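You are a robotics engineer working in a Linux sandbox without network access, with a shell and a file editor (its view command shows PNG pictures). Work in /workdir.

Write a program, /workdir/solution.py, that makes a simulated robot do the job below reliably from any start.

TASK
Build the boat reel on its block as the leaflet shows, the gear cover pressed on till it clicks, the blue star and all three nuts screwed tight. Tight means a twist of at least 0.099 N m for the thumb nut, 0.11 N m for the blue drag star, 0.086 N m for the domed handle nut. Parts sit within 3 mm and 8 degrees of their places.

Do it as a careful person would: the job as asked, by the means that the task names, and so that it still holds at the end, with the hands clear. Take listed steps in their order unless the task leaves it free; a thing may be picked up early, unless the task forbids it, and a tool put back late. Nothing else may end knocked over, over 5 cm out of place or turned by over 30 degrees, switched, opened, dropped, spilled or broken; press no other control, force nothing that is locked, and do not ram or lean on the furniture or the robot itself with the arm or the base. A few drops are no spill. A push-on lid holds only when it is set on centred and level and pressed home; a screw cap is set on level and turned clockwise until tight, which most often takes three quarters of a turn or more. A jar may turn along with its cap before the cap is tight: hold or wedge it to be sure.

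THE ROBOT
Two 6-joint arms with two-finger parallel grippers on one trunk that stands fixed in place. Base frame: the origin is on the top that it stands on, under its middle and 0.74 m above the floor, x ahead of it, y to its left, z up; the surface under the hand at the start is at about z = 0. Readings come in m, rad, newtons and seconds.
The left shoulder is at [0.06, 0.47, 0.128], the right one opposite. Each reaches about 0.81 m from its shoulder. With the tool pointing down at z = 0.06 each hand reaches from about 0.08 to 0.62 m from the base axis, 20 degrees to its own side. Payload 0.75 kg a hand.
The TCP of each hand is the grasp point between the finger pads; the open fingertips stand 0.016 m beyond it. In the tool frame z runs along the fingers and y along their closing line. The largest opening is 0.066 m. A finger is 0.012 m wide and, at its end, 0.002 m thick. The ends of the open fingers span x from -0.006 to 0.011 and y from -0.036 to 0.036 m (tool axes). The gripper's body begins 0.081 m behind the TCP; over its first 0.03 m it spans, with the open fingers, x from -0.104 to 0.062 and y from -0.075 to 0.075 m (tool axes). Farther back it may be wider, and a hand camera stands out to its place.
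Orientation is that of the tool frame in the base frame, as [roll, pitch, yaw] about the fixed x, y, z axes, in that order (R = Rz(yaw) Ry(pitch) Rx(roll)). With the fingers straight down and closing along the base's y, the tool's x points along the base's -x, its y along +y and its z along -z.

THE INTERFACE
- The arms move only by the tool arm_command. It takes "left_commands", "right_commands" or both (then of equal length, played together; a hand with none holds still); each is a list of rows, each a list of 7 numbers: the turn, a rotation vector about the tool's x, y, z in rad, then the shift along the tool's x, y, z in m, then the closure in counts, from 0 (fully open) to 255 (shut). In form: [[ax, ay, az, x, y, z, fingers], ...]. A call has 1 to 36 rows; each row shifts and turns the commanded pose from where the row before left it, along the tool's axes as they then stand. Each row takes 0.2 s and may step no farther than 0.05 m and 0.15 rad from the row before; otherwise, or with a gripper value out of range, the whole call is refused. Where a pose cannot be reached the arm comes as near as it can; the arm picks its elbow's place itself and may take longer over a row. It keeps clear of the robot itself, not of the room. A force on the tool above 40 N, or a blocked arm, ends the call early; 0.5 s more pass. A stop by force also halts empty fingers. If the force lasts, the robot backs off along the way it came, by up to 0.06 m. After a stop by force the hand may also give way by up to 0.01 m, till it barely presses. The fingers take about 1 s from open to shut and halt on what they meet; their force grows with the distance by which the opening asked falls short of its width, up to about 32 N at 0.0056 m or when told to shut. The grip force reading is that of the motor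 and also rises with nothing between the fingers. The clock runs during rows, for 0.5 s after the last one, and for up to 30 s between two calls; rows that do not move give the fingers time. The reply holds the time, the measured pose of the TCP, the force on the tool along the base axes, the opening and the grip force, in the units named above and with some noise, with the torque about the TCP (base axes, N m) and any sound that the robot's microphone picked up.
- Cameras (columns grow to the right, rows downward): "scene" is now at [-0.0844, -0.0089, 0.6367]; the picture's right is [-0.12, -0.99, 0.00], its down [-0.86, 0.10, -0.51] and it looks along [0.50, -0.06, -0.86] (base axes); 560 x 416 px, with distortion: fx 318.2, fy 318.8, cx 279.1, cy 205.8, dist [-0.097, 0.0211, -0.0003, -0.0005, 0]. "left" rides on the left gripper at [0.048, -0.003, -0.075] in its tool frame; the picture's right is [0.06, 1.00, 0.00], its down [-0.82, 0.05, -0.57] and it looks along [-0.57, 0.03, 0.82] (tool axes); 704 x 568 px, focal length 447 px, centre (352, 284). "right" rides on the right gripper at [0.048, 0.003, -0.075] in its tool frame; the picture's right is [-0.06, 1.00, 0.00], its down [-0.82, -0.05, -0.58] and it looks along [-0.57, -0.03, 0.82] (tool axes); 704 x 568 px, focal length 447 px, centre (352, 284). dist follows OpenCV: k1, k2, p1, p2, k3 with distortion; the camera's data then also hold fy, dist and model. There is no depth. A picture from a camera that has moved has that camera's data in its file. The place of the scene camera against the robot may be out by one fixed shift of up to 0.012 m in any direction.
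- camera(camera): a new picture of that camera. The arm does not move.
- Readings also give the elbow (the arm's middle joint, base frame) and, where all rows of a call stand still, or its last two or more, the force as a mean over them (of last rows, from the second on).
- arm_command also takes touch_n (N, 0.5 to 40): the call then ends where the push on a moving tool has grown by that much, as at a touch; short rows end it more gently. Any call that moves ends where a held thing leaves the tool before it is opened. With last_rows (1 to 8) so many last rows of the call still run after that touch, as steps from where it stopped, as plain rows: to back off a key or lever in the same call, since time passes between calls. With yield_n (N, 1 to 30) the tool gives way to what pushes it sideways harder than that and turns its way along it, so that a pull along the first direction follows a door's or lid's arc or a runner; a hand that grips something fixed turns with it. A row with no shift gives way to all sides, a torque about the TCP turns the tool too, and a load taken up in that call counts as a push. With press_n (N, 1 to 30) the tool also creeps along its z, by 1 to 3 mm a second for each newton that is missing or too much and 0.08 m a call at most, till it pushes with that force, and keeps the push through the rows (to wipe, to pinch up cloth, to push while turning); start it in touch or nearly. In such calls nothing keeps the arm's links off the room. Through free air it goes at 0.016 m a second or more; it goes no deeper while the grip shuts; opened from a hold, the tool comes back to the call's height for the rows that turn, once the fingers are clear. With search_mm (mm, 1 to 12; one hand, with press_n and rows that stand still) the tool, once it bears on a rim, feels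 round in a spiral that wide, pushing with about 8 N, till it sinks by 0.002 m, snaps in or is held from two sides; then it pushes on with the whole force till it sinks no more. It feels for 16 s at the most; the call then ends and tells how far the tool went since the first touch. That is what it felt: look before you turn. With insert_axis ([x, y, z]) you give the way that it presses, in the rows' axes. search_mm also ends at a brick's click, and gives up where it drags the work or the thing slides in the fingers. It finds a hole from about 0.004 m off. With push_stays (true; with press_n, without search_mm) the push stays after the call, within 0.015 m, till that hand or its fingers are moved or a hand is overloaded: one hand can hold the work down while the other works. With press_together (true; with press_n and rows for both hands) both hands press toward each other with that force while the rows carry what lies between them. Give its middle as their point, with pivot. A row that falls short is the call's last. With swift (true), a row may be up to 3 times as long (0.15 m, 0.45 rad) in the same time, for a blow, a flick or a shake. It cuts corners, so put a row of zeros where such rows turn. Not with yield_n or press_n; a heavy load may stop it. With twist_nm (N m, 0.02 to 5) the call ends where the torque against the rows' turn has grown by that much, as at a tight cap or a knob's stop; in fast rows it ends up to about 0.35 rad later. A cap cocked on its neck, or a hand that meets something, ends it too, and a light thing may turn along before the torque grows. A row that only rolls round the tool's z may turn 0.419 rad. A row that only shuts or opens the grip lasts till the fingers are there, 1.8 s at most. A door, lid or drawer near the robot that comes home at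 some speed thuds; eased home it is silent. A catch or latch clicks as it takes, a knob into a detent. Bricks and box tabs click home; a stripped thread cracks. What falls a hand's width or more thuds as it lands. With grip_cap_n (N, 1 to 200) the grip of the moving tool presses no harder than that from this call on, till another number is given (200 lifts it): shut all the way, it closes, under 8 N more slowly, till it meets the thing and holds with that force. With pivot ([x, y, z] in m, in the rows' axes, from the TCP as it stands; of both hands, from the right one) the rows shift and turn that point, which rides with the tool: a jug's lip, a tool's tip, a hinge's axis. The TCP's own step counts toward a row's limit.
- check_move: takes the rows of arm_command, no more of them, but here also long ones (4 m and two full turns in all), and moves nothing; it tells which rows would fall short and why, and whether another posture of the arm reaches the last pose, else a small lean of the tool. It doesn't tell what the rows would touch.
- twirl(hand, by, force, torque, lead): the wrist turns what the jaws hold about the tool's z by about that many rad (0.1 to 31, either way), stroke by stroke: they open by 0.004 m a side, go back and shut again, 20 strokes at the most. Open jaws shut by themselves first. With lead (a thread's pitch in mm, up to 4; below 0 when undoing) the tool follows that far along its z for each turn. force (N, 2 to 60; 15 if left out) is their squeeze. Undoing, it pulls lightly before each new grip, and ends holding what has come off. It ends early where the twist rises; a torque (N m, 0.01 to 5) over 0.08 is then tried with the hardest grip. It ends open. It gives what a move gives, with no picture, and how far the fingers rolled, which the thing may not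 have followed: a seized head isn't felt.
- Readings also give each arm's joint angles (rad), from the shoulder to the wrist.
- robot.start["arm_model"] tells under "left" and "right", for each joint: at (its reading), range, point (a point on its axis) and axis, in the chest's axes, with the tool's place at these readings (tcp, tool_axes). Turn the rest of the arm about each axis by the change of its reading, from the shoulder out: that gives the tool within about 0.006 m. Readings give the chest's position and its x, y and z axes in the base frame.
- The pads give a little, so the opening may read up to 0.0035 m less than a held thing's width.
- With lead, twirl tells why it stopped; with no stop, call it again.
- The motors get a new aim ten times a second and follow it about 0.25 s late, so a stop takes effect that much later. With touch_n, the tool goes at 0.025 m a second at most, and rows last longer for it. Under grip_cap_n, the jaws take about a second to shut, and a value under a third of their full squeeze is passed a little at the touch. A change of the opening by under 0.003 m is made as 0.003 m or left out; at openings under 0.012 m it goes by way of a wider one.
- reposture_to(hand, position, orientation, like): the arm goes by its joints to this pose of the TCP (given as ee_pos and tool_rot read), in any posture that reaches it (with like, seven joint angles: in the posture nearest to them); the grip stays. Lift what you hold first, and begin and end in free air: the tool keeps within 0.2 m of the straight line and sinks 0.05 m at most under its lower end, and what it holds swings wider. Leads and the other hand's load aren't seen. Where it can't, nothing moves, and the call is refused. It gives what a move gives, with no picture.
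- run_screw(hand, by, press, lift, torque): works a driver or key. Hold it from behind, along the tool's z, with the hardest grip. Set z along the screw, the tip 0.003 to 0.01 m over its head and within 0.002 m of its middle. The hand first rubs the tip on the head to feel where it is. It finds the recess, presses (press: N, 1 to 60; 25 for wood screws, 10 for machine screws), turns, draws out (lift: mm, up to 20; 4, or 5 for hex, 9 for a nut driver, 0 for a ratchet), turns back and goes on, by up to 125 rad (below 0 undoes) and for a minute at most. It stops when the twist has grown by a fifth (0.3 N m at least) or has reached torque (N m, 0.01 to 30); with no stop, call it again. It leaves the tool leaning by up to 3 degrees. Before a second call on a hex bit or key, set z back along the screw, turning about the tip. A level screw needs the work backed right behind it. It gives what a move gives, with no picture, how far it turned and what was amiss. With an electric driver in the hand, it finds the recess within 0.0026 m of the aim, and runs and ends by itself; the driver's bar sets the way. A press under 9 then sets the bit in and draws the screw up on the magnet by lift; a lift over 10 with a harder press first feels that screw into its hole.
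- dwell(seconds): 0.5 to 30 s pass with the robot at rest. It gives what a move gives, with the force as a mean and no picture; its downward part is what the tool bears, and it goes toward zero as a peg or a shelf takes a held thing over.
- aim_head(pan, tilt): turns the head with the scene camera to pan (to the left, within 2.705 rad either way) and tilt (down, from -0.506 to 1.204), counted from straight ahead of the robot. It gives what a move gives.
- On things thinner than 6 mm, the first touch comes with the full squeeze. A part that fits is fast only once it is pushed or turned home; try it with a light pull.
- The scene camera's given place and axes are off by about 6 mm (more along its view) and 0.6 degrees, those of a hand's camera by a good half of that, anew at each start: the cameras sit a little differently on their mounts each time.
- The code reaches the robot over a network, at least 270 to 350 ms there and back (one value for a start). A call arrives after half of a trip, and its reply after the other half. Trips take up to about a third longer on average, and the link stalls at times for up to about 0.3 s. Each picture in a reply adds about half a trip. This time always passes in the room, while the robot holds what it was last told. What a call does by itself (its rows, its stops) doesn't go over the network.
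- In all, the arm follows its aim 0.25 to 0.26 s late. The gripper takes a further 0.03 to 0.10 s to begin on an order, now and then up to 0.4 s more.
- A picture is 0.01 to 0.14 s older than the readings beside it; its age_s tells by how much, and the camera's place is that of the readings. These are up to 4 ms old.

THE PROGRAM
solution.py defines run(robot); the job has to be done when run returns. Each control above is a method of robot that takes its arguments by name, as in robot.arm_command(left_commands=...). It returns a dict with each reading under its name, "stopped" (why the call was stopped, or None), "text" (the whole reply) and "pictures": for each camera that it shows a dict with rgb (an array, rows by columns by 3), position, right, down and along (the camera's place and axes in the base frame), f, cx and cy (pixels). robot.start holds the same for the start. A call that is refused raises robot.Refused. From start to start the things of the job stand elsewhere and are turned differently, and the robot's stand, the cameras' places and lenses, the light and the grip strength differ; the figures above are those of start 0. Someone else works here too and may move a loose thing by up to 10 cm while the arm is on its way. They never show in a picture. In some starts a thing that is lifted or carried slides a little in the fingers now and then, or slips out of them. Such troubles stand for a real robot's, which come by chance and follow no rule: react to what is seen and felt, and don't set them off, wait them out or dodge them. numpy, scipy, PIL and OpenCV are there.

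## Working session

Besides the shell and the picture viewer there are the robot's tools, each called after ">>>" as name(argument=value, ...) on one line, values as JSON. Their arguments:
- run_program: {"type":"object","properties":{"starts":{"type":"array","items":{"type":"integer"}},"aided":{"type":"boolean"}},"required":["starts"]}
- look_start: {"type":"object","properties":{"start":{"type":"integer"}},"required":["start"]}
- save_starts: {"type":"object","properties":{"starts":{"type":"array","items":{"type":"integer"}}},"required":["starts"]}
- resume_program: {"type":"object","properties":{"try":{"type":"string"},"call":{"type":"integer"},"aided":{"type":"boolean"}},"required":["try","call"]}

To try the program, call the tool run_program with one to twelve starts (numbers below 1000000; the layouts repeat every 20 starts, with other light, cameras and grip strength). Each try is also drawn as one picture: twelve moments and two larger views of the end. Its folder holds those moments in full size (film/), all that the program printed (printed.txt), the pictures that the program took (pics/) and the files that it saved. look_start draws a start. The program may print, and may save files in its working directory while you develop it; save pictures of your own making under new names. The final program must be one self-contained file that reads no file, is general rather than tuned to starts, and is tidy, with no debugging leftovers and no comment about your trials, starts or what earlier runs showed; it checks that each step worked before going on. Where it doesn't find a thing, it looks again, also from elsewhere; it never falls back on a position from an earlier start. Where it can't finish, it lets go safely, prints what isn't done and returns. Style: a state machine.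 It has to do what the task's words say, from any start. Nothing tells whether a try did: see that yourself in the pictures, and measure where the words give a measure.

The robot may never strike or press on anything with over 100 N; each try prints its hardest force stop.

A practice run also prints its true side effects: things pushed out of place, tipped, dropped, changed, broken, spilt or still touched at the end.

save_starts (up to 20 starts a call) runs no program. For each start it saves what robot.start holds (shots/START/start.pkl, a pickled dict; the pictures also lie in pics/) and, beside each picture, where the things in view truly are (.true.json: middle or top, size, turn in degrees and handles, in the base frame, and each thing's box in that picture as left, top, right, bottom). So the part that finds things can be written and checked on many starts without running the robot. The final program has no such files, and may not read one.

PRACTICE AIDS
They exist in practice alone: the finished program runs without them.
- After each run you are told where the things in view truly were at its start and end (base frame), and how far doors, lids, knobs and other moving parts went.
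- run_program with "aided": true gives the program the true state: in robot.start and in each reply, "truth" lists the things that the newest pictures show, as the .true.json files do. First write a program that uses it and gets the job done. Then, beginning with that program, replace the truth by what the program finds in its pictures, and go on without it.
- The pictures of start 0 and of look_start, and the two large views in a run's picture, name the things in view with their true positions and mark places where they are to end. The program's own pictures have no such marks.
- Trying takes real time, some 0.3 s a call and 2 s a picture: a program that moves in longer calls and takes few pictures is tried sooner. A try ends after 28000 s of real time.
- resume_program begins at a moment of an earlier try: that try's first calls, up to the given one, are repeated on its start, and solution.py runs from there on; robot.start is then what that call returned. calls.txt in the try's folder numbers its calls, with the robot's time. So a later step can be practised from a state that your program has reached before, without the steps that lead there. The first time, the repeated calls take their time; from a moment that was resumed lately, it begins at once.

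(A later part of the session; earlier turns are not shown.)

View /workdir/pics/m.png

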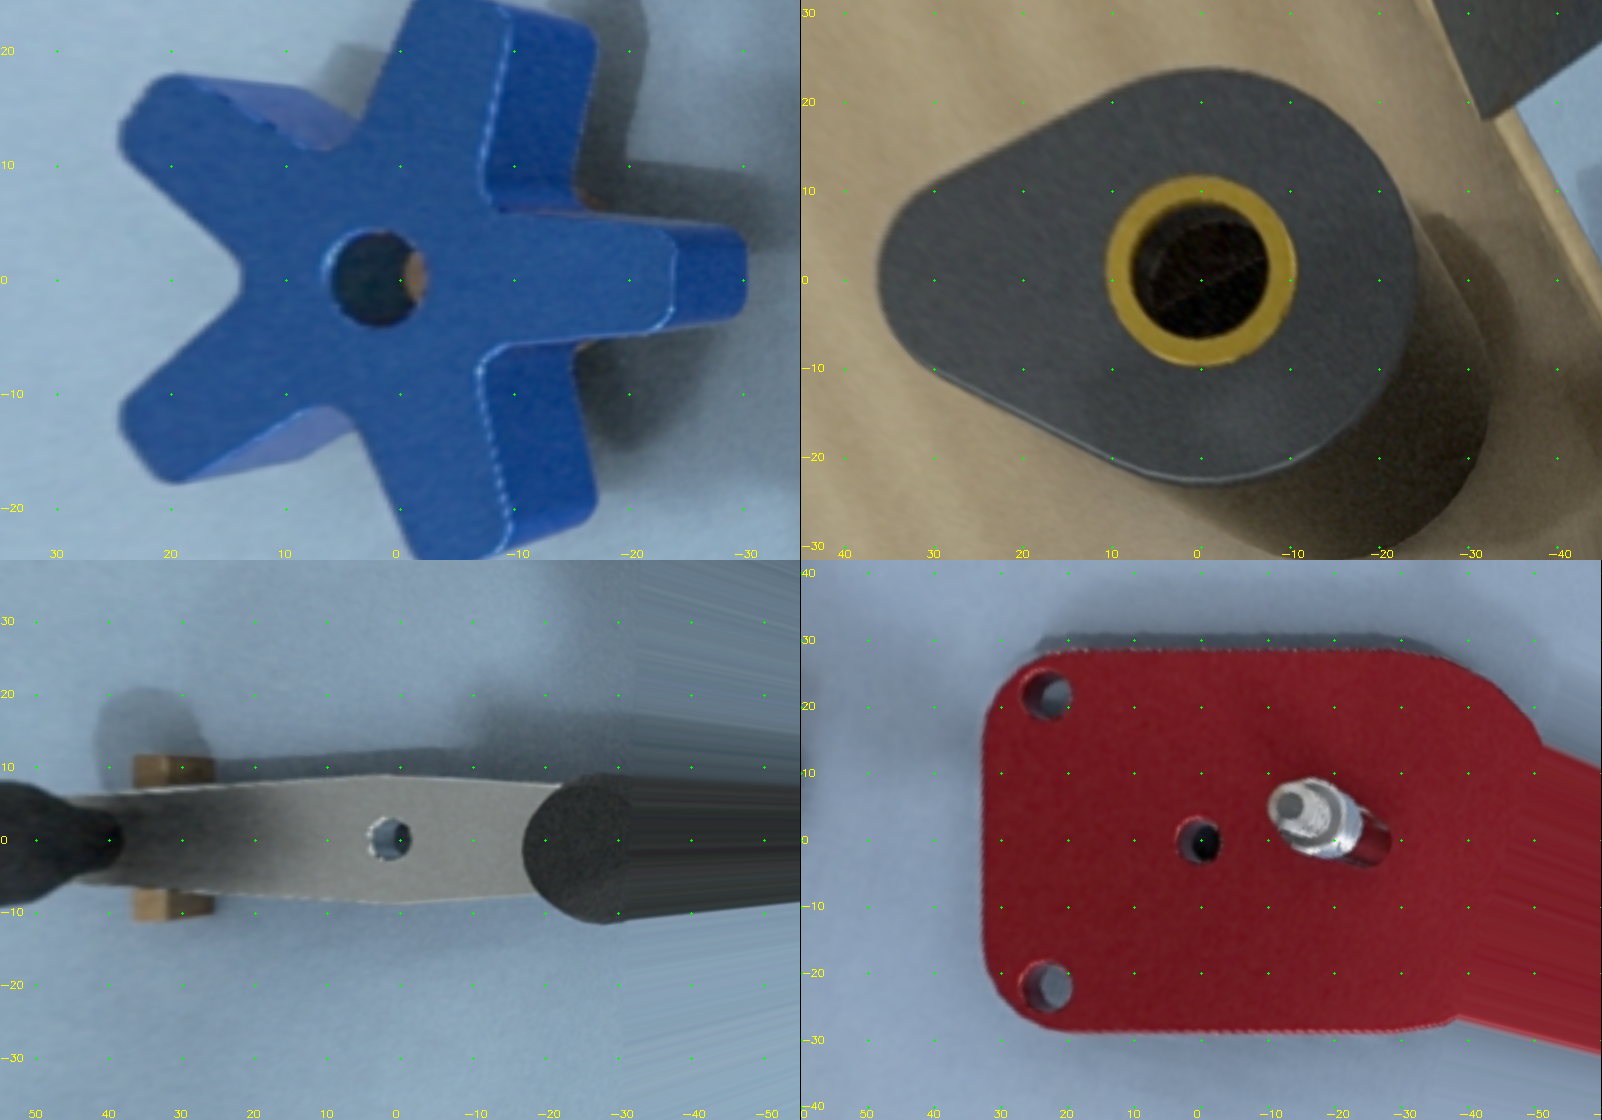

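```bash
cd /workdir; ls; wc -l src/* dev/*.py; cat solution.py; cat src/00_head.py src/10_geometry.py src/20_shapes.py
```

```text
dev
pics
runs
shots
solution.py
src
start0
tools
    9 src/00_head.py
   79 src/10_geometry.py
  109 src/20_shapes.py
  150 src/30_vision.py
   38 src/35_parts.py
  118 src/40_belief.py
  278 src/50_arm.py
   88 src/60_cell.py
   59 dev/ba.py
   17 dev/fit1.py
   19 dev/fit2.py
   36 dev/fit3.py
   28 dev/fit5.py
   34 dev/fit_fingers.py
   45 dev/harness.py
   19 dev/kin.py
   49 dev/lib.py
  101 dev/model0.py
   42 dev/model1.py
   18 dev/track.py
   11 dev/views.py
   31 dev/x1.py
   37 dev/xlib.py
 1415 total
import sys; sys.path.insert(0,'/workdir/dev')
import lib, harness
exec(open('/workdir/dev/x1.py').read(),lib.__dict__)
def run(robot):
    sys.stdout=open('log.txt','w',buffering=1)
    lib.explore(harness.Recorder(robot))
import math

import cv2
import numpy as np
from scipy.spatial.transform import Rotation

MM = 1e-3
DEG = math.pi / 180
UP = np.array([0.0, 0.0, 1.0])
# ---------------------------------------------------------------- geometry

def rot(vector):
    """Rotation matrix of a rotation vector."""
    return cv2.Rodrigues(np.asarray(vector, float))[0]


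def rotvec(matrix):
    return Rotation.from_matrix(matrix).as_rotvec()


def rot_x(angle):
    c, s = math.cos(angle), math.sin(angle)
    return np.array([[1, 0, 0], [0, c, -s], [0, s, c]])


def rot_y(angle):
    c, s = math.cos(angle), math.sin(angle)
    return np.array([[c, 0, s], [0, 1, 0], [-s, 0, c]])


def rot_z(angle):
    c, s = math.cos(angle), math.sin(angle)
    return np.array([[c, -s, 0], [s, c, 0], [0, 0, 1]])


def unit(vector):
    return vector / (np.linalg.norm(vector, axis=-1, keepdims=True) + 1e-12)


def wrap(angle, period=2 * math.pi):
    return (angle + period / 2) % period - period / 2


def turn_between(a, b):
    """The smallest rotation that takes direction a to direction b."""
    axis = np.cross(a, b)
    return rot(unit(axis) * math.atan2(np.linalg.norm(axis), np.dot(a, b)))


class Pose:
    """A rigid placement: position p and rotation matrix R."""

    def __init__(self, p=(0, 0, 0), R=None):
        self.p = np.array(p, float)
        self.R = np.eye(3) if R is None else np.array(R, float)

    def __mul__(self, other):
        return Pose(self.p + self.R @ other.p, self.R @ other.R)

    def __call__(self, points):
        return np.asarray(points, float) @ self.R.T + self.p

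    def inv(self):
        return Pose(-self.R.T @ self.p, self.R.T)

    def nudged(self, step):
        """Shifted by step[:3] and turned about its own origin by step[3:], in the outer axes."""
        return Pose(self.p + step[:3], rot(step[3:]) @ self.R)

    def shifted(self, shift):
        return Pose(self.p + shift, self.R)

    def minus(self, other):
        """The step with which other.nudged(step) is this pose."""
        return np.r_[self.p - other.p, rotvec(self.R @ other.R.T)]

    @property
    def yaw(self):
        return math.atan2(self.R[1, 0] - self.R[0, 1], self.R[0, 0] + self.R[1, 1])

    @property
    def tilt(self):
        return math.acos(np.clip(self.R[2, 2], -1, 1))


def twists_about(point, axes):
    """The twists (shift at the origin, turn) of shifts along the axes and turns about them at point."""
    return np.block([[axes, np.cross(point, axes.T).T], [np.zeros((3, 3)), axes]])
# ---------------------------------------------------------------- shapes of the things

ANY, BLUE, RED, BRASS, DARK, LIGHT = range(6)


def arc(cx, cy, radius, start=0.0, end=360.0, count=12):
    angles = np.radians(np.linspace(start, end, count))
    return np.c_[cx + radius * np.cos(angles), cy + radius * np.sin(angles)]


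def box(x0, x1, y0, y1):
    return np.array([[x0, y0], [x1, y0], [x1, y1], [x0, y1]], float)


class Shape:
    """Upright solids that hide things, and the edges to look for. Built in mm, kept in m.

    Each edge point has a tangent, a direction out of its face and a cue: the colour that is
    expected to fade in that direction.
    """

    def __init__(self):
        self.cylinders, self.prisms, self.flanks = [], [], []
        self.points, self.tangents, self.outward = (np.zeros((0, 3)) for _ in range(3))
        self.cues, self.weights = np.zeros(0, int), np.zeros(0)

    def _add(self, points, tangents, outward, cue, weight):
        self.points = np.vstack([self.points, points * MM])
        self.tangents = np.vstack([self.tangents, tangents])
        self.outward = np.vstack([self.outward, outward])
        self.cues = np.r_[self.cues, np.full(len(points), cue)]
        self.weights = np.r_[self.weights, np.full(len(points), weight)]
        return self

    def ring(self, cx, cy, radius, z, cue=ANY, count=24, hole=False, weight=1.0):
        angles = (np.arange(count) + 0.5) * 2 * math.pi / count
        out = np.c_[np.cos(angles), np.sin(angles), np.zeros(count)]
        return self._add(out * radius + [cx, cy, z], np.cross(UP, out), -out if hole else out, cue, weight)

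    def outline(self, corners, z, cue=ANY, count=48, weight=1.0):
        """The edge of a counter-clockwise polygon at height z."""
        sides = np.roll(corners, -1, 0) - corners
        lengths = np.linalg.norm(sides, axis=1)
        ends = np.cumsum(lengths)
        along = (np.arange(count) + 0.5) * ends[-1] / count
        k = np.searchsorted(ends, along)
        tangents = np.c_[unit(sides[k]), np.zeros(count)]
        flat = corners[k] + tangents[:, :2] * (along - ends[k] + lengths[k])[:, None]
        return self._add(np.c_[flat, np.full(count, z)], tangents, np.cross(tangents, UP), cue, weight)

    def segment(self, start, end, outward, cue=ANY, count=8, weight=1.0):
        start, end = np.array(start, float), np.array(end, float)
        points = start + (np.arange(count) + 0.5)[:, None] / count * (end - start)
        return self._add(points, np.tile(unit(end - start), (count, 1)), np.tile(outward, (count, 1)), cue, weight)

    def cylinder(self, cx, cy, radius, z0, z1, cue=ANY, flank=0, weight=1.0):
        """A solid cylinder, with so many edge points on each side of its silhouette."""
        self.cylinders.append(np.array([cx, cy, radius, z0, z1]) * MM)
        for z in z0 + (np.arange(flank) + 0.5) * (z1 - z0) / max(flank, 1):
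            self.flanks.append([cx * MM, cy * MM, z * MM, radius * MM, cue, weight])
        return self

    def prism(self, corners, z0, z1):
        """A solid on a convex, counter-clockwise polygon."""
        sides = np.roll(corners, -1, 0) - corners
        keep = np.linalg.norm(sides, axis=1) > 1e-6
        normals = np.cross(np.c_[unit(sides[keep]), np.zeros(keep.sum())], UP)
        offsets = np.sum(normals[:, :2] * corners[keep], axis=1)
        self.prisms.append((np.vstack([normals, UP, -UP]), np.r_[offsets, z1, -z0] * MM))
        return self

    def edges(self, eye):
        """Points, tangents, outward directions, cues and weights as seen from eye (own axes)."""
        parts = [(self.points, self.tangents, self.outward, self.cues, self.weights)]
        if self.flanks:
            f = np.array(self.flanks)
            toward = (eye - f[:, :3]) * [1, 1, 0]
            cos = np.clip(f[:, 3] / (np.linalg.norm(toward, axis=1) + 1e-9), 0, 1)[:, None]
            toward = unit(toward)
            for side in (1, -1):
                out = toward * cos + side * np.cross(UP, toward) * np.sqrt(1 - cos ** 2)
                parts.append((f[:, :3] + out * f[:, 3:4], np.tile(UP, (len(f), 1)), out,
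                              f[:, 4].astype(int), f[:, 5] * (cos[:, 0] < 0.7)))
        return [np.concatenate(column) for column in zip(*parts)]

    def hides(self, eye, points, grow=0.0):
        """Which of the points lie behind the solids, seen from eye (all in own axes)."""
        hidden = np.zeros(len(points), bool)
        rays = points - eye
        reach = 1 - (0.6 * MM + 3 * max(grow, 0)) / np.linalg.norm(rays, axis=1)
        grow -= 0.12 * MM
        rays = np.where(np.abs(rays) < 1e-9, 1e-9, rays)
        flat = rays[:, 0] ** 2 + rays[:, 1] ** 2
        for cx, cy, radius, z0, z1 in self.cylinders:
            ox, oy = eye[0] - cx, eye[1] - cy
            half = (ox * rays[:, 0] + oy * rays[:, 1]) / flat
            root = half ** 2 - (ox * ox + oy * oy - (radius + grow) ** 2) / flat
            width = np.sqrt(np.maximum(root, 0))
            a, b = (z0 - grow - eye[2]) / rays[:, 2], (z1 + grow - eye[2]) / rays[:, 2]
            enter = np.maximum(np.maximum(-half - width, np.minimum(a, b)), 0)
            leave = np.minimum(np.minimum(-half + width, np.maximum(a, b)), reach)
            hidden |= (root > 0) & (enter < leave)
        for normals, offsets in self.prisms:
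            speed = rays @ normals.T
            speed = np.where(np.abs(speed) < 1e-12, 1e-12, speed)
            at = (offsets + grow - normals @ eye) / speed
            enter = np.where(speed < 0, at, 0).max(axis=1)
            hidden |= np.maximum(enter, 0) < np.minimum(np.where(speed > 0, at, 1).min(axis=1), reach)
        return hidden
```

```bash
cd /workdir; cat src/30_vision.py src/35_parts.py src/40_belief.py
```

```text
# ---------------------------------------------------------------- pictures and edge fitting

FINE_PIXELS = 0.8


def colour_cues(rgb):
    """How much of each cue's colour there is in the given pixels (last axis: r, g, b)."""
    r, g, b = rgb[..., 0], rgb[..., 1], rgb[..., 2]
    total = r + g + b + 24
    level = 0.25 * np.log(total)
    return np.stack([np.zeros_like(r), 1.5 * (b - r) / total, (r - g) / total,
                     1.5 * (np.minimum(r, g) - b) / total, -level, level], axis=-1)


class View:
    """One picture, free of distortion, with the pose of its camera (x right, y down, z ahead)."""

    def __init__(self, picture):
        rgb = np.asarray(picture["rgb"], np.float32)
        self.f, self.centre = float(picture["f"]), np.array([picture["cx"], picture["cy"]], float) - 0.5
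        if picture.get("dist") is not None:
            lens = np.array([[self.f, 0, self.centre[0]], [0, picture["fy"], self.centre[1]], [0, 0, 1]])
            plain = np.array([[self.f, 0, self.centre[0]], [0, self.f, self.centre[1]], [0, 0, 1]])
            rgb = cv2.undistort(rgb, lens, np.asarray(picture["dist"], float), None, plain)
        self.rgb = cv2.GaussianBlur(rgb, (0, 0), 0.6)
        self.height, self.width = rgb.shape[:2]
        axes = np.c_[picture["right"], picture["down"], picture["along"]]
        self.pose = Pose(picture["position"], Rotation.from_matrix(axes).as_matrix())
        self.free = np.ones(rgb.shape[:2], bool)

    def project(self, points, pose=None):
        """Pixels and depths of points."""
        pose = pose or self.pose
        local = (points - pose.p) @ pose.R
        depth = local[..., 2]
        return local[..., :2] / np.maximum(depth, 1e-3)[..., None] * self.f + self.centre, depth

    def rays(self, pixels):
        flat = (np.asarray(pixels, float) - self.centre) / self.f
        return np.concatenate([flat, np.ones(flat.shape[:-1] + (1,))], axis=-1) @ self.pose.R.T

    def on_level(self, pixels, z):
        """The points at height z that the pixels show."""
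        rays = self.rays(pixels)
        return self.pose.p + rays * ((z - self.pose.p[2]) / np.minimum(rays[..., 2], -1e-3))[..., None]

    def shows(self, pixels, depth, margin=3):
        """Which pixels lie in the picture and are not covered by the robot."""
        u, v = pixels[..., 0], pixels[..., 1]
        inside = (depth > 0.02) & (u >= margin) & (v >= margin) & (u < self.width - margin) & (v < self.height - margin)
        return inside & self.free[np.clip(v, 0, self.height - 1).astype(int), np.clip(u, 0, self.width - 1).astype(int)]

    def sample(self, pixels, image=None):
        """Colours at a 2-d array of pixels."""
        pixels = pixels.astype(np.float32)
        return cv2.remap(self.rgb if image is None else image, pixels[..., 0], pixels[..., 1],
                         cv2.INTER_LINEAR, borderMode=cv2.BORDER_REPLICATE)


class Body:
    """A shape at a pose."""

    def __init__(self, shape, pose):
        self.shape, self.pose = shape, pose

    def hides(self, eye, points, grow=0.0):
        back = self.pose.inv()
        return self.shape.hides(back(eye), back(points), grow)


class Edges:
    """The visible edge points of a body in a view, and the picture's edges found near each of them."""

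    def __init__(self, view, body, others=(), reach=6.0, grow=0.0):
        points, tangents, outward, cues, weights = body.shape.edges(body.pose.inv()(view.pose.p))
        world = body.pose(points)
        pixels, depth = view.project(world)
        self.index = np.flatnonzero(view.shows(pixels, depth) & (weights > 0))
        for other in {id(b): b for b in (body, *others)}.values():
            if len(self.index):
                self.index = self.index[~other.hides(view.pose.p, world[self.index], 0 if other is body else grow)]
        k = self.index
        self.view, self.body, self.points, self.weights, self.cues = view, body, points[k], weights[k], cues[k]
        self.pixels = pixels[k]
        along = unit(view.project(body.pose(points[k] + 0.1 * MM * tangents[k]))[0] - self.pixels)
        self.normals = along[:, ::-1] * [1, -1]
        out = view.project(body.pose(points[k] + 0.1 * MM * outward[k]))[0] - self.pixels
        self.normals *= np.where(np.sum(self.normals * out, axis=1) < 0, -1, 1)[:, None]
        self.offsets, self.strengths = np.zeros((len(k), 4)), np.zeros((len(k), 4))
        if len(k) and reach:
            self._search(along, reach)

    def _search(self, along, reach):
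        steps = np.arange(-round(reach) - 3, round(reach) + 3.01, 0.5)
        line = self.pixels[:, None] + steps[:, None] * self.normals[:, None]
        profile = sum(self.view.sample(line + side * along[:, None]) for side in (-1.2, 0, 1.2)) / 3
        slope = np.linalg.norm(profile[:, 2:] - profile[:, :-2], axis=2)[:, 4:-4]
        before, after = profile[:, 2:-8], profile[:, 8:-2]
        contrast = slope / ((before + after).mean(axis=2) / 2 + 25)
        fade = np.take_along_axis(colour_cues(before) - colour_cues(after), self.cues[:, None, None], axis=2)[..., 0]
        strength = contrast ** 2 / (contrast ** 2 + 0.09 ** 2)
        strength *= np.where(self.cues[:, None] == ANY, 1, np.clip(fade / 0.05, 0, 1))
        left, middle, right = slope[:, :-2], slope[:, 1:-1], slope[:, 2:]
        fine = 0.25 * (left - right) / np.minimum(left - 2 * middle + right, -1e-6)
        strength = strength[:, 1:-1] * ((middle >= left) & (middle > right))
        strength *= np.sqrt(middle / (cv2.dilate(slope, np.ones((1, 13), np.uint8))[:, 1:-1] + 1e-6))
        best = np.argsort(-strength, axis=1)[:, :4]
        self.offsets = np.take_along_axis(steps[6:-6] + np.clip(fine, -0.5, 0.5), best, axis=1)
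        self.strengths = np.take_along_axis(strength, best, axis=1)

    def match(self, camera, pose, spread, points=None):
        """Misfit in pixels, its weight, the points and the misfit's gradient in space."""
        world = pose(self.points if points is None else points)
        pixels, depth = self.view.project(world, camera)
        misfit = np.sum((pixels - self.pixels) * self.normals, axis=1)[:, None] - self.offsets
        belief = self.strengths * np.exp(-0.5 * (misfit / spread) ** 2)
        total = belief.sum(axis=1)
        flat = (pixels - self.view.centre) / self.view.f
        gradient = np.c_[self.normals, -np.sum(self.normals * flat, axis=1)] * (self.view.f / depth)[:, None]
        return ((belief * misfit).sum(axis=1) / (total + 1e-9), self.weights * total / (total + 0.25),
                world, gradient @ camera.R.T)

    def normal_equations(self, camera, pose, spread):
        """Hessian and gradient of the misfit for a twist of the body, allowing for a model that is a little off."""
        misfit, weight, world, gradient = self.match(camera, pose, spread)
        rows = np.c_[gradient, np.cross(world, gradient), np.ones(len(world))]
        weight = weight / max(1.0, 0.5 * spread ** 2)
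        hessian, pull = rows.T @ (rows * weight[:, None]), rows.T @ (weight * misfit)
        slack = np.zeros((7, 7))
        slack[:6, :6] = twists_about(world.mean(axis=0), np.eye(3)) * ([0.08 * MM] * 3 + [0.03 * DEG] * 3)
        slack[6, 6] = 0.3
        damp = np.linalg.inv(np.eye(7) + hessian @ slack @ slack.T)
        return (damp @ hessian)[:6, :6], (damp @ pull)[:6]

    def support(self, camera, pose):
        """The share of the visible edge points that lie on an edge of the picture, and their number."""
        if not len(self.points):
            return 0.0, 0.0
        return self.match(camera, pose, 1.0)[1].sum() / self.weights.sum() / 0.8, self.weights.sum()


def boldness(view, points, outward, cues, weights, width):
    """For each of many placements (first axis): how well the colours change across the edges as expected."""
    (inner, depth), (outer, _) = view.project(points - width * outward), view.project(points + width * outward)
    seen = view.shows(inner, depth) & view.shows(outer, depth)
    inner, outer = view.sample(inner), view.sample(outer)
    change = np.linalg.norm(inner - outer, axis=-1) / ((inner + outer).mean(axis=-1) / 2 + 25)
    fade = (colour_cues(inner) - colour_cues(outer))[..., np.arange(len(cues)), cues]
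    score = np.where(cues == ANY, np.minimum(change / 0.5, 1), np.clip(fade / 0.12, -0.3, 1))
    return np.where(seen, score, 0.3) @ weights / weights.sum()
# ---------------------------------------------------------------- the board and the reel's parts

BOARD_TOP = 14 * MM
SPINDLE = np.array([-60.0, 0.0, 0.0]) * MM


def rounded(x, y0, y1, r0, r1):
    """A box from -x to x and y0 to y1, with corners of radius r0 at y0 and r1 at y1."""
    return np.vstack([arc(x - r1, y1 - r1, r1, 0, 90, 7), arc(r1 - x, y1 - r1, r1, 90, 180, 7),
                      arc(r0 - x, y0 + r0, r0, 180, 270, 9), arc(x - r0, y0 + r0, r0, 270, 360, 9)])


def board_shape():
    return Shape().outline(box(-147, 147, -272, 272), 14, BLUE, 200)


def frame_shape():
    shape, block, base = Shape(), box(-51.8, 51.8, -77.1, 62.6), rounded(28.8, -34, 33.4, 16.1, 13.7)
    shape.prism(block, 14, 28.8).outline(block, 28.8, DARK, 120)
    shape.prism(base, 28.8, 41).outline(base, 41, RED, 64)
    shape.prism(box(-22, 22, 28.3, 31.8), 58, 72).prism(box(-31, 31, 37, 39), 56, 70)
    for side in (1, -1):
        clamp = box(*sorted([side * 28, side * 44]), -21, 21)
        shape.prism(clamp, 28.8, 38.7).outline(clamp, 38.7, LIGHT, 40)
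        shape.ring(side * 37.2, 11, 3.3, 42.5, count=12).ring(side * 37.2, -11, 3.3, 42.5, count=12)
        for x, y, radius in ((21.9, 23.7, 4.56), (18.9, -26.2, 3.7)):
            shape.cylinder(side * x, y, radius, 41, 84.5, flank=8).ring(side * x, y, radius, 84.5, count=16)
        shape.cylinder(side * 21.9, 23.7, 2.9, 84.5, 102.3, flank=5).ring(side * 21.9, 23.7, 2.5, 102.3, count=12)
    return shape.cylinder(0, 0, 2, 41, 106.6, flank=10).ring(0, 0, 2, 106.6, count=12).ring(0, 0, 4.56, 43.6, count=16)


def plate_shape():
    edge = rounded(28.7, -53.9, 33.1, 25.8, 13.9)
    shape = Shape().prism(edge, 0, 8).outline(edge, 8, RED, 80).ring(0, 0, 2.9, 8, RED, 12, hole=True)
    for side in (1, -1):
        shape.ring(side * 21.9, 23.7, 3.6, 8, RED, 12, hole=True)
    shape.cylinder(0, -24.5, 3.95, 8, 53.5, flank=10).ring(0, -24.5, 3.95, 53.5, count=12)
    return shape.cylinder(0, -24.5, 2.5, 53.5, 64, flank=3).ring(0, -24.5, 2.5, 63.5, count=12)
# ---------------------------------------------------------------- what is known, and how well

class Unknown:
    """A vector or a pose whose error has a slot in the joint covariance."""

    def __init__(self, belief, value, sigma):
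        self.value = value
        size = len(belief.cov)
        self.slot = slice(size, size + len(sigma))
        belief.cov = np.pad(belief.cov, (0, len(sigma)))
        belief.unknowns.append(self)
        belief.forget(self, sigma)

    def nudge(self, step):
        self.value = self.value.nudged(step) if isinstance(self.value, Pose) else self.value + step


class Belief:
    """A Kalman filter over the arms' errors, the cameras' mounts and the places of the parts."""

    def __init__(self):
        self.cov, self.unknowns = np.zeros((0, 0)), []

    def forget(self, unknown, sigma):
        self.cov[unknown.slot, :] = self.cov[:, unknown.slot] = 0
        self.loosen(unknown, sigma)

    def loosen(self, unknown, sigma):
        self.cov[unknown.slot, unknown.slot] += np.diag(np.square(sigma))

    def redefine(self, unknown, rows):
        """From now on the unknown's error is rows @ (all errors so far)."""
        self.cov[unknown.slot, :] = rows @ self.cov
        self.cov[:, unknown.slot] = self.cov @ rows.T

    def nudge(self, step):
        for unknown in self.unknowns:
            unknown.nudge(step[unknown.slot])

    def observe(self, rows, misfit, sigma):
        """Take in that rows @ errors = misfit, give or take sigma."""
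        gain = np.linalg.solve(rows @ self.cov @ rows.T + np.diag(np.square(sigma)), rows @ self.cov).T
        self.nudge(gain @ misfit)
        self.cov -= gain @ rows @ self.cov

    def snapshot(self):
        return self.cov.copy(), [unknown.value for unknown in self.unknowns]

    def restore(self, snapshot):
        self.cov = snapshot[0].copy()
        for unknown, value in zip(self.unknowns, snapshot[1]):
            unknown.value = value

    def absorb(self, view, camera, bodies, others=(), widest=8.0):
        """Fit the bodies' edges to a picture. Gives the share and number of edge points found of each."""
        size = len(self.cov)
        total, cov = np.zeros(size), self.cov
        motions = [body.twists() - camera.twists() for body in bodies]
        spreads = [self._pixel_spread(view, camera, body, motion) for body, motion in zip(bodies, motions)]
        spreads = np.minimum(spreads, widest)
        while True:
            view.pose = camera.pose
            found = [Edges(view, body, (*bodies, *others), 2 + 2.5 * spread) for body, spread in zip(bodies, spreads)]
            for _ in range(3):
                info, pull, eye = np.zeros((size, size)), np.zeros(size), camera.pose
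                for edges, motion, spread in zip(found, motions, spreads):
                    if len(edges.points) > 3:
                        hessian, gradient = edges.normal_equations(eye, edges.body.pose, spread)
                        info += motion.T @ hessian @ motion
                        pull -= motion.T @ gradient
                cov = np.linalg.solve(np.eye(size) + self.cov @ info, self.cov)
                step = cov @ (pull + info @ total) - total
                self.nudge(step)
                total += step
            if spreads.max() <= FINE_PIXELS:
                break
            spreads = np.maximum(spreads * 0.6, FINE_PIXELS)
        self.cov, view.pose = (cov + cov.T) / 2, camera.pose
        return [edges.support(view.pose, edges.body.pose) for edges in found]

    def _pixel_spread(self, view, camera, body, motion):
        """How far the body may lie from where it is expected in the picture."""
        point = body.pose(body.shape.points.mean(axis=0))
        shift = np.linalg.inv(twists_about(point, np.eye(3))) @ motion
        cov = shift @ self.cov @ shift.T
        ray = point - camera.pose.p
        lateral = np.trace(cov[:3, :3]) - unit(ray) @ cov[:3, :3] @ unit(ray)
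        turn = np.trace(cov[3:, 3:]) * body.shape.points.var(axis=0).sum() / 3
        return max(1.3, math.sqrt(max(lateral + turn, 0)) * view.f / np.linalg.norm(ray))

    def lock_on(self, view, camera, bodies):
        """Search widely for where the bodies, which stand together, appear in the picture."""
        rng, motion = np.random.default_rng(0), bodies[0].twists() - camera.twists()
        probes = []
        for body in bodies:
            points, _, outward, cues, weights = body.shape.edges(body.pose.inv()(camera.pose.p))
            probes.append((body.pose(points[cues != ANY]), outward[cues != ANY] @ body.pose.R.T,
                           cues[cues != ANY], weights[cues != ANY]))
        points, outward, cues, weights = (np.concatenate(column) for column in zip(*probes))
        view.pose, prior = camera.pose, motion @ self.cov @ motion.T
        mean, cov = np.zeros(6), 1.5 * prior
        for width, count in ((10, 1500), (8, 500), (6, 400), (5, 300), (4, 300), (3, 300), (2.5, 300)):
            twists = rng.multivariate_normal(mean, cov, count)
            turns = Rotation.from_rotvec(twists[:, 3:]).as_matrix().transpose(0, 2, 1)
            scores = boldness(view, points @ turns + twists[:, None, :3], outward @ turns, cues, weights, width * MM)
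            scores -= 0.002 * np.sum(twists @ np.linalg.inv(prior) * twists, axis=1)
            best = twists[np.argsort(-scores)[:25]]
            mean, cov = best.mean(axis=0), 1.3 * np.cov(best.T) + 0.1 * cov
        shown = points[view.shows(*view.project(points))]
        rows, shifts, sigma = [], [], []
        for point in shown[::max(len(shown) // 8, 1)]:
            ray = point - camera.pose.p
            for across in np.linalg.svd(ray[None])[2][1:]:
                rows.append(np.r_[across, np.cross(point, across)] @ motion)
                shifts.append(across @ (rot(mean[3:]) @ point + mean[:3] - point))
                sigma.append(0.02 * np.linalg.norm(ray))
        if rows:
            self.observe(np.array(rows), np.array(shifts), sigma)
```

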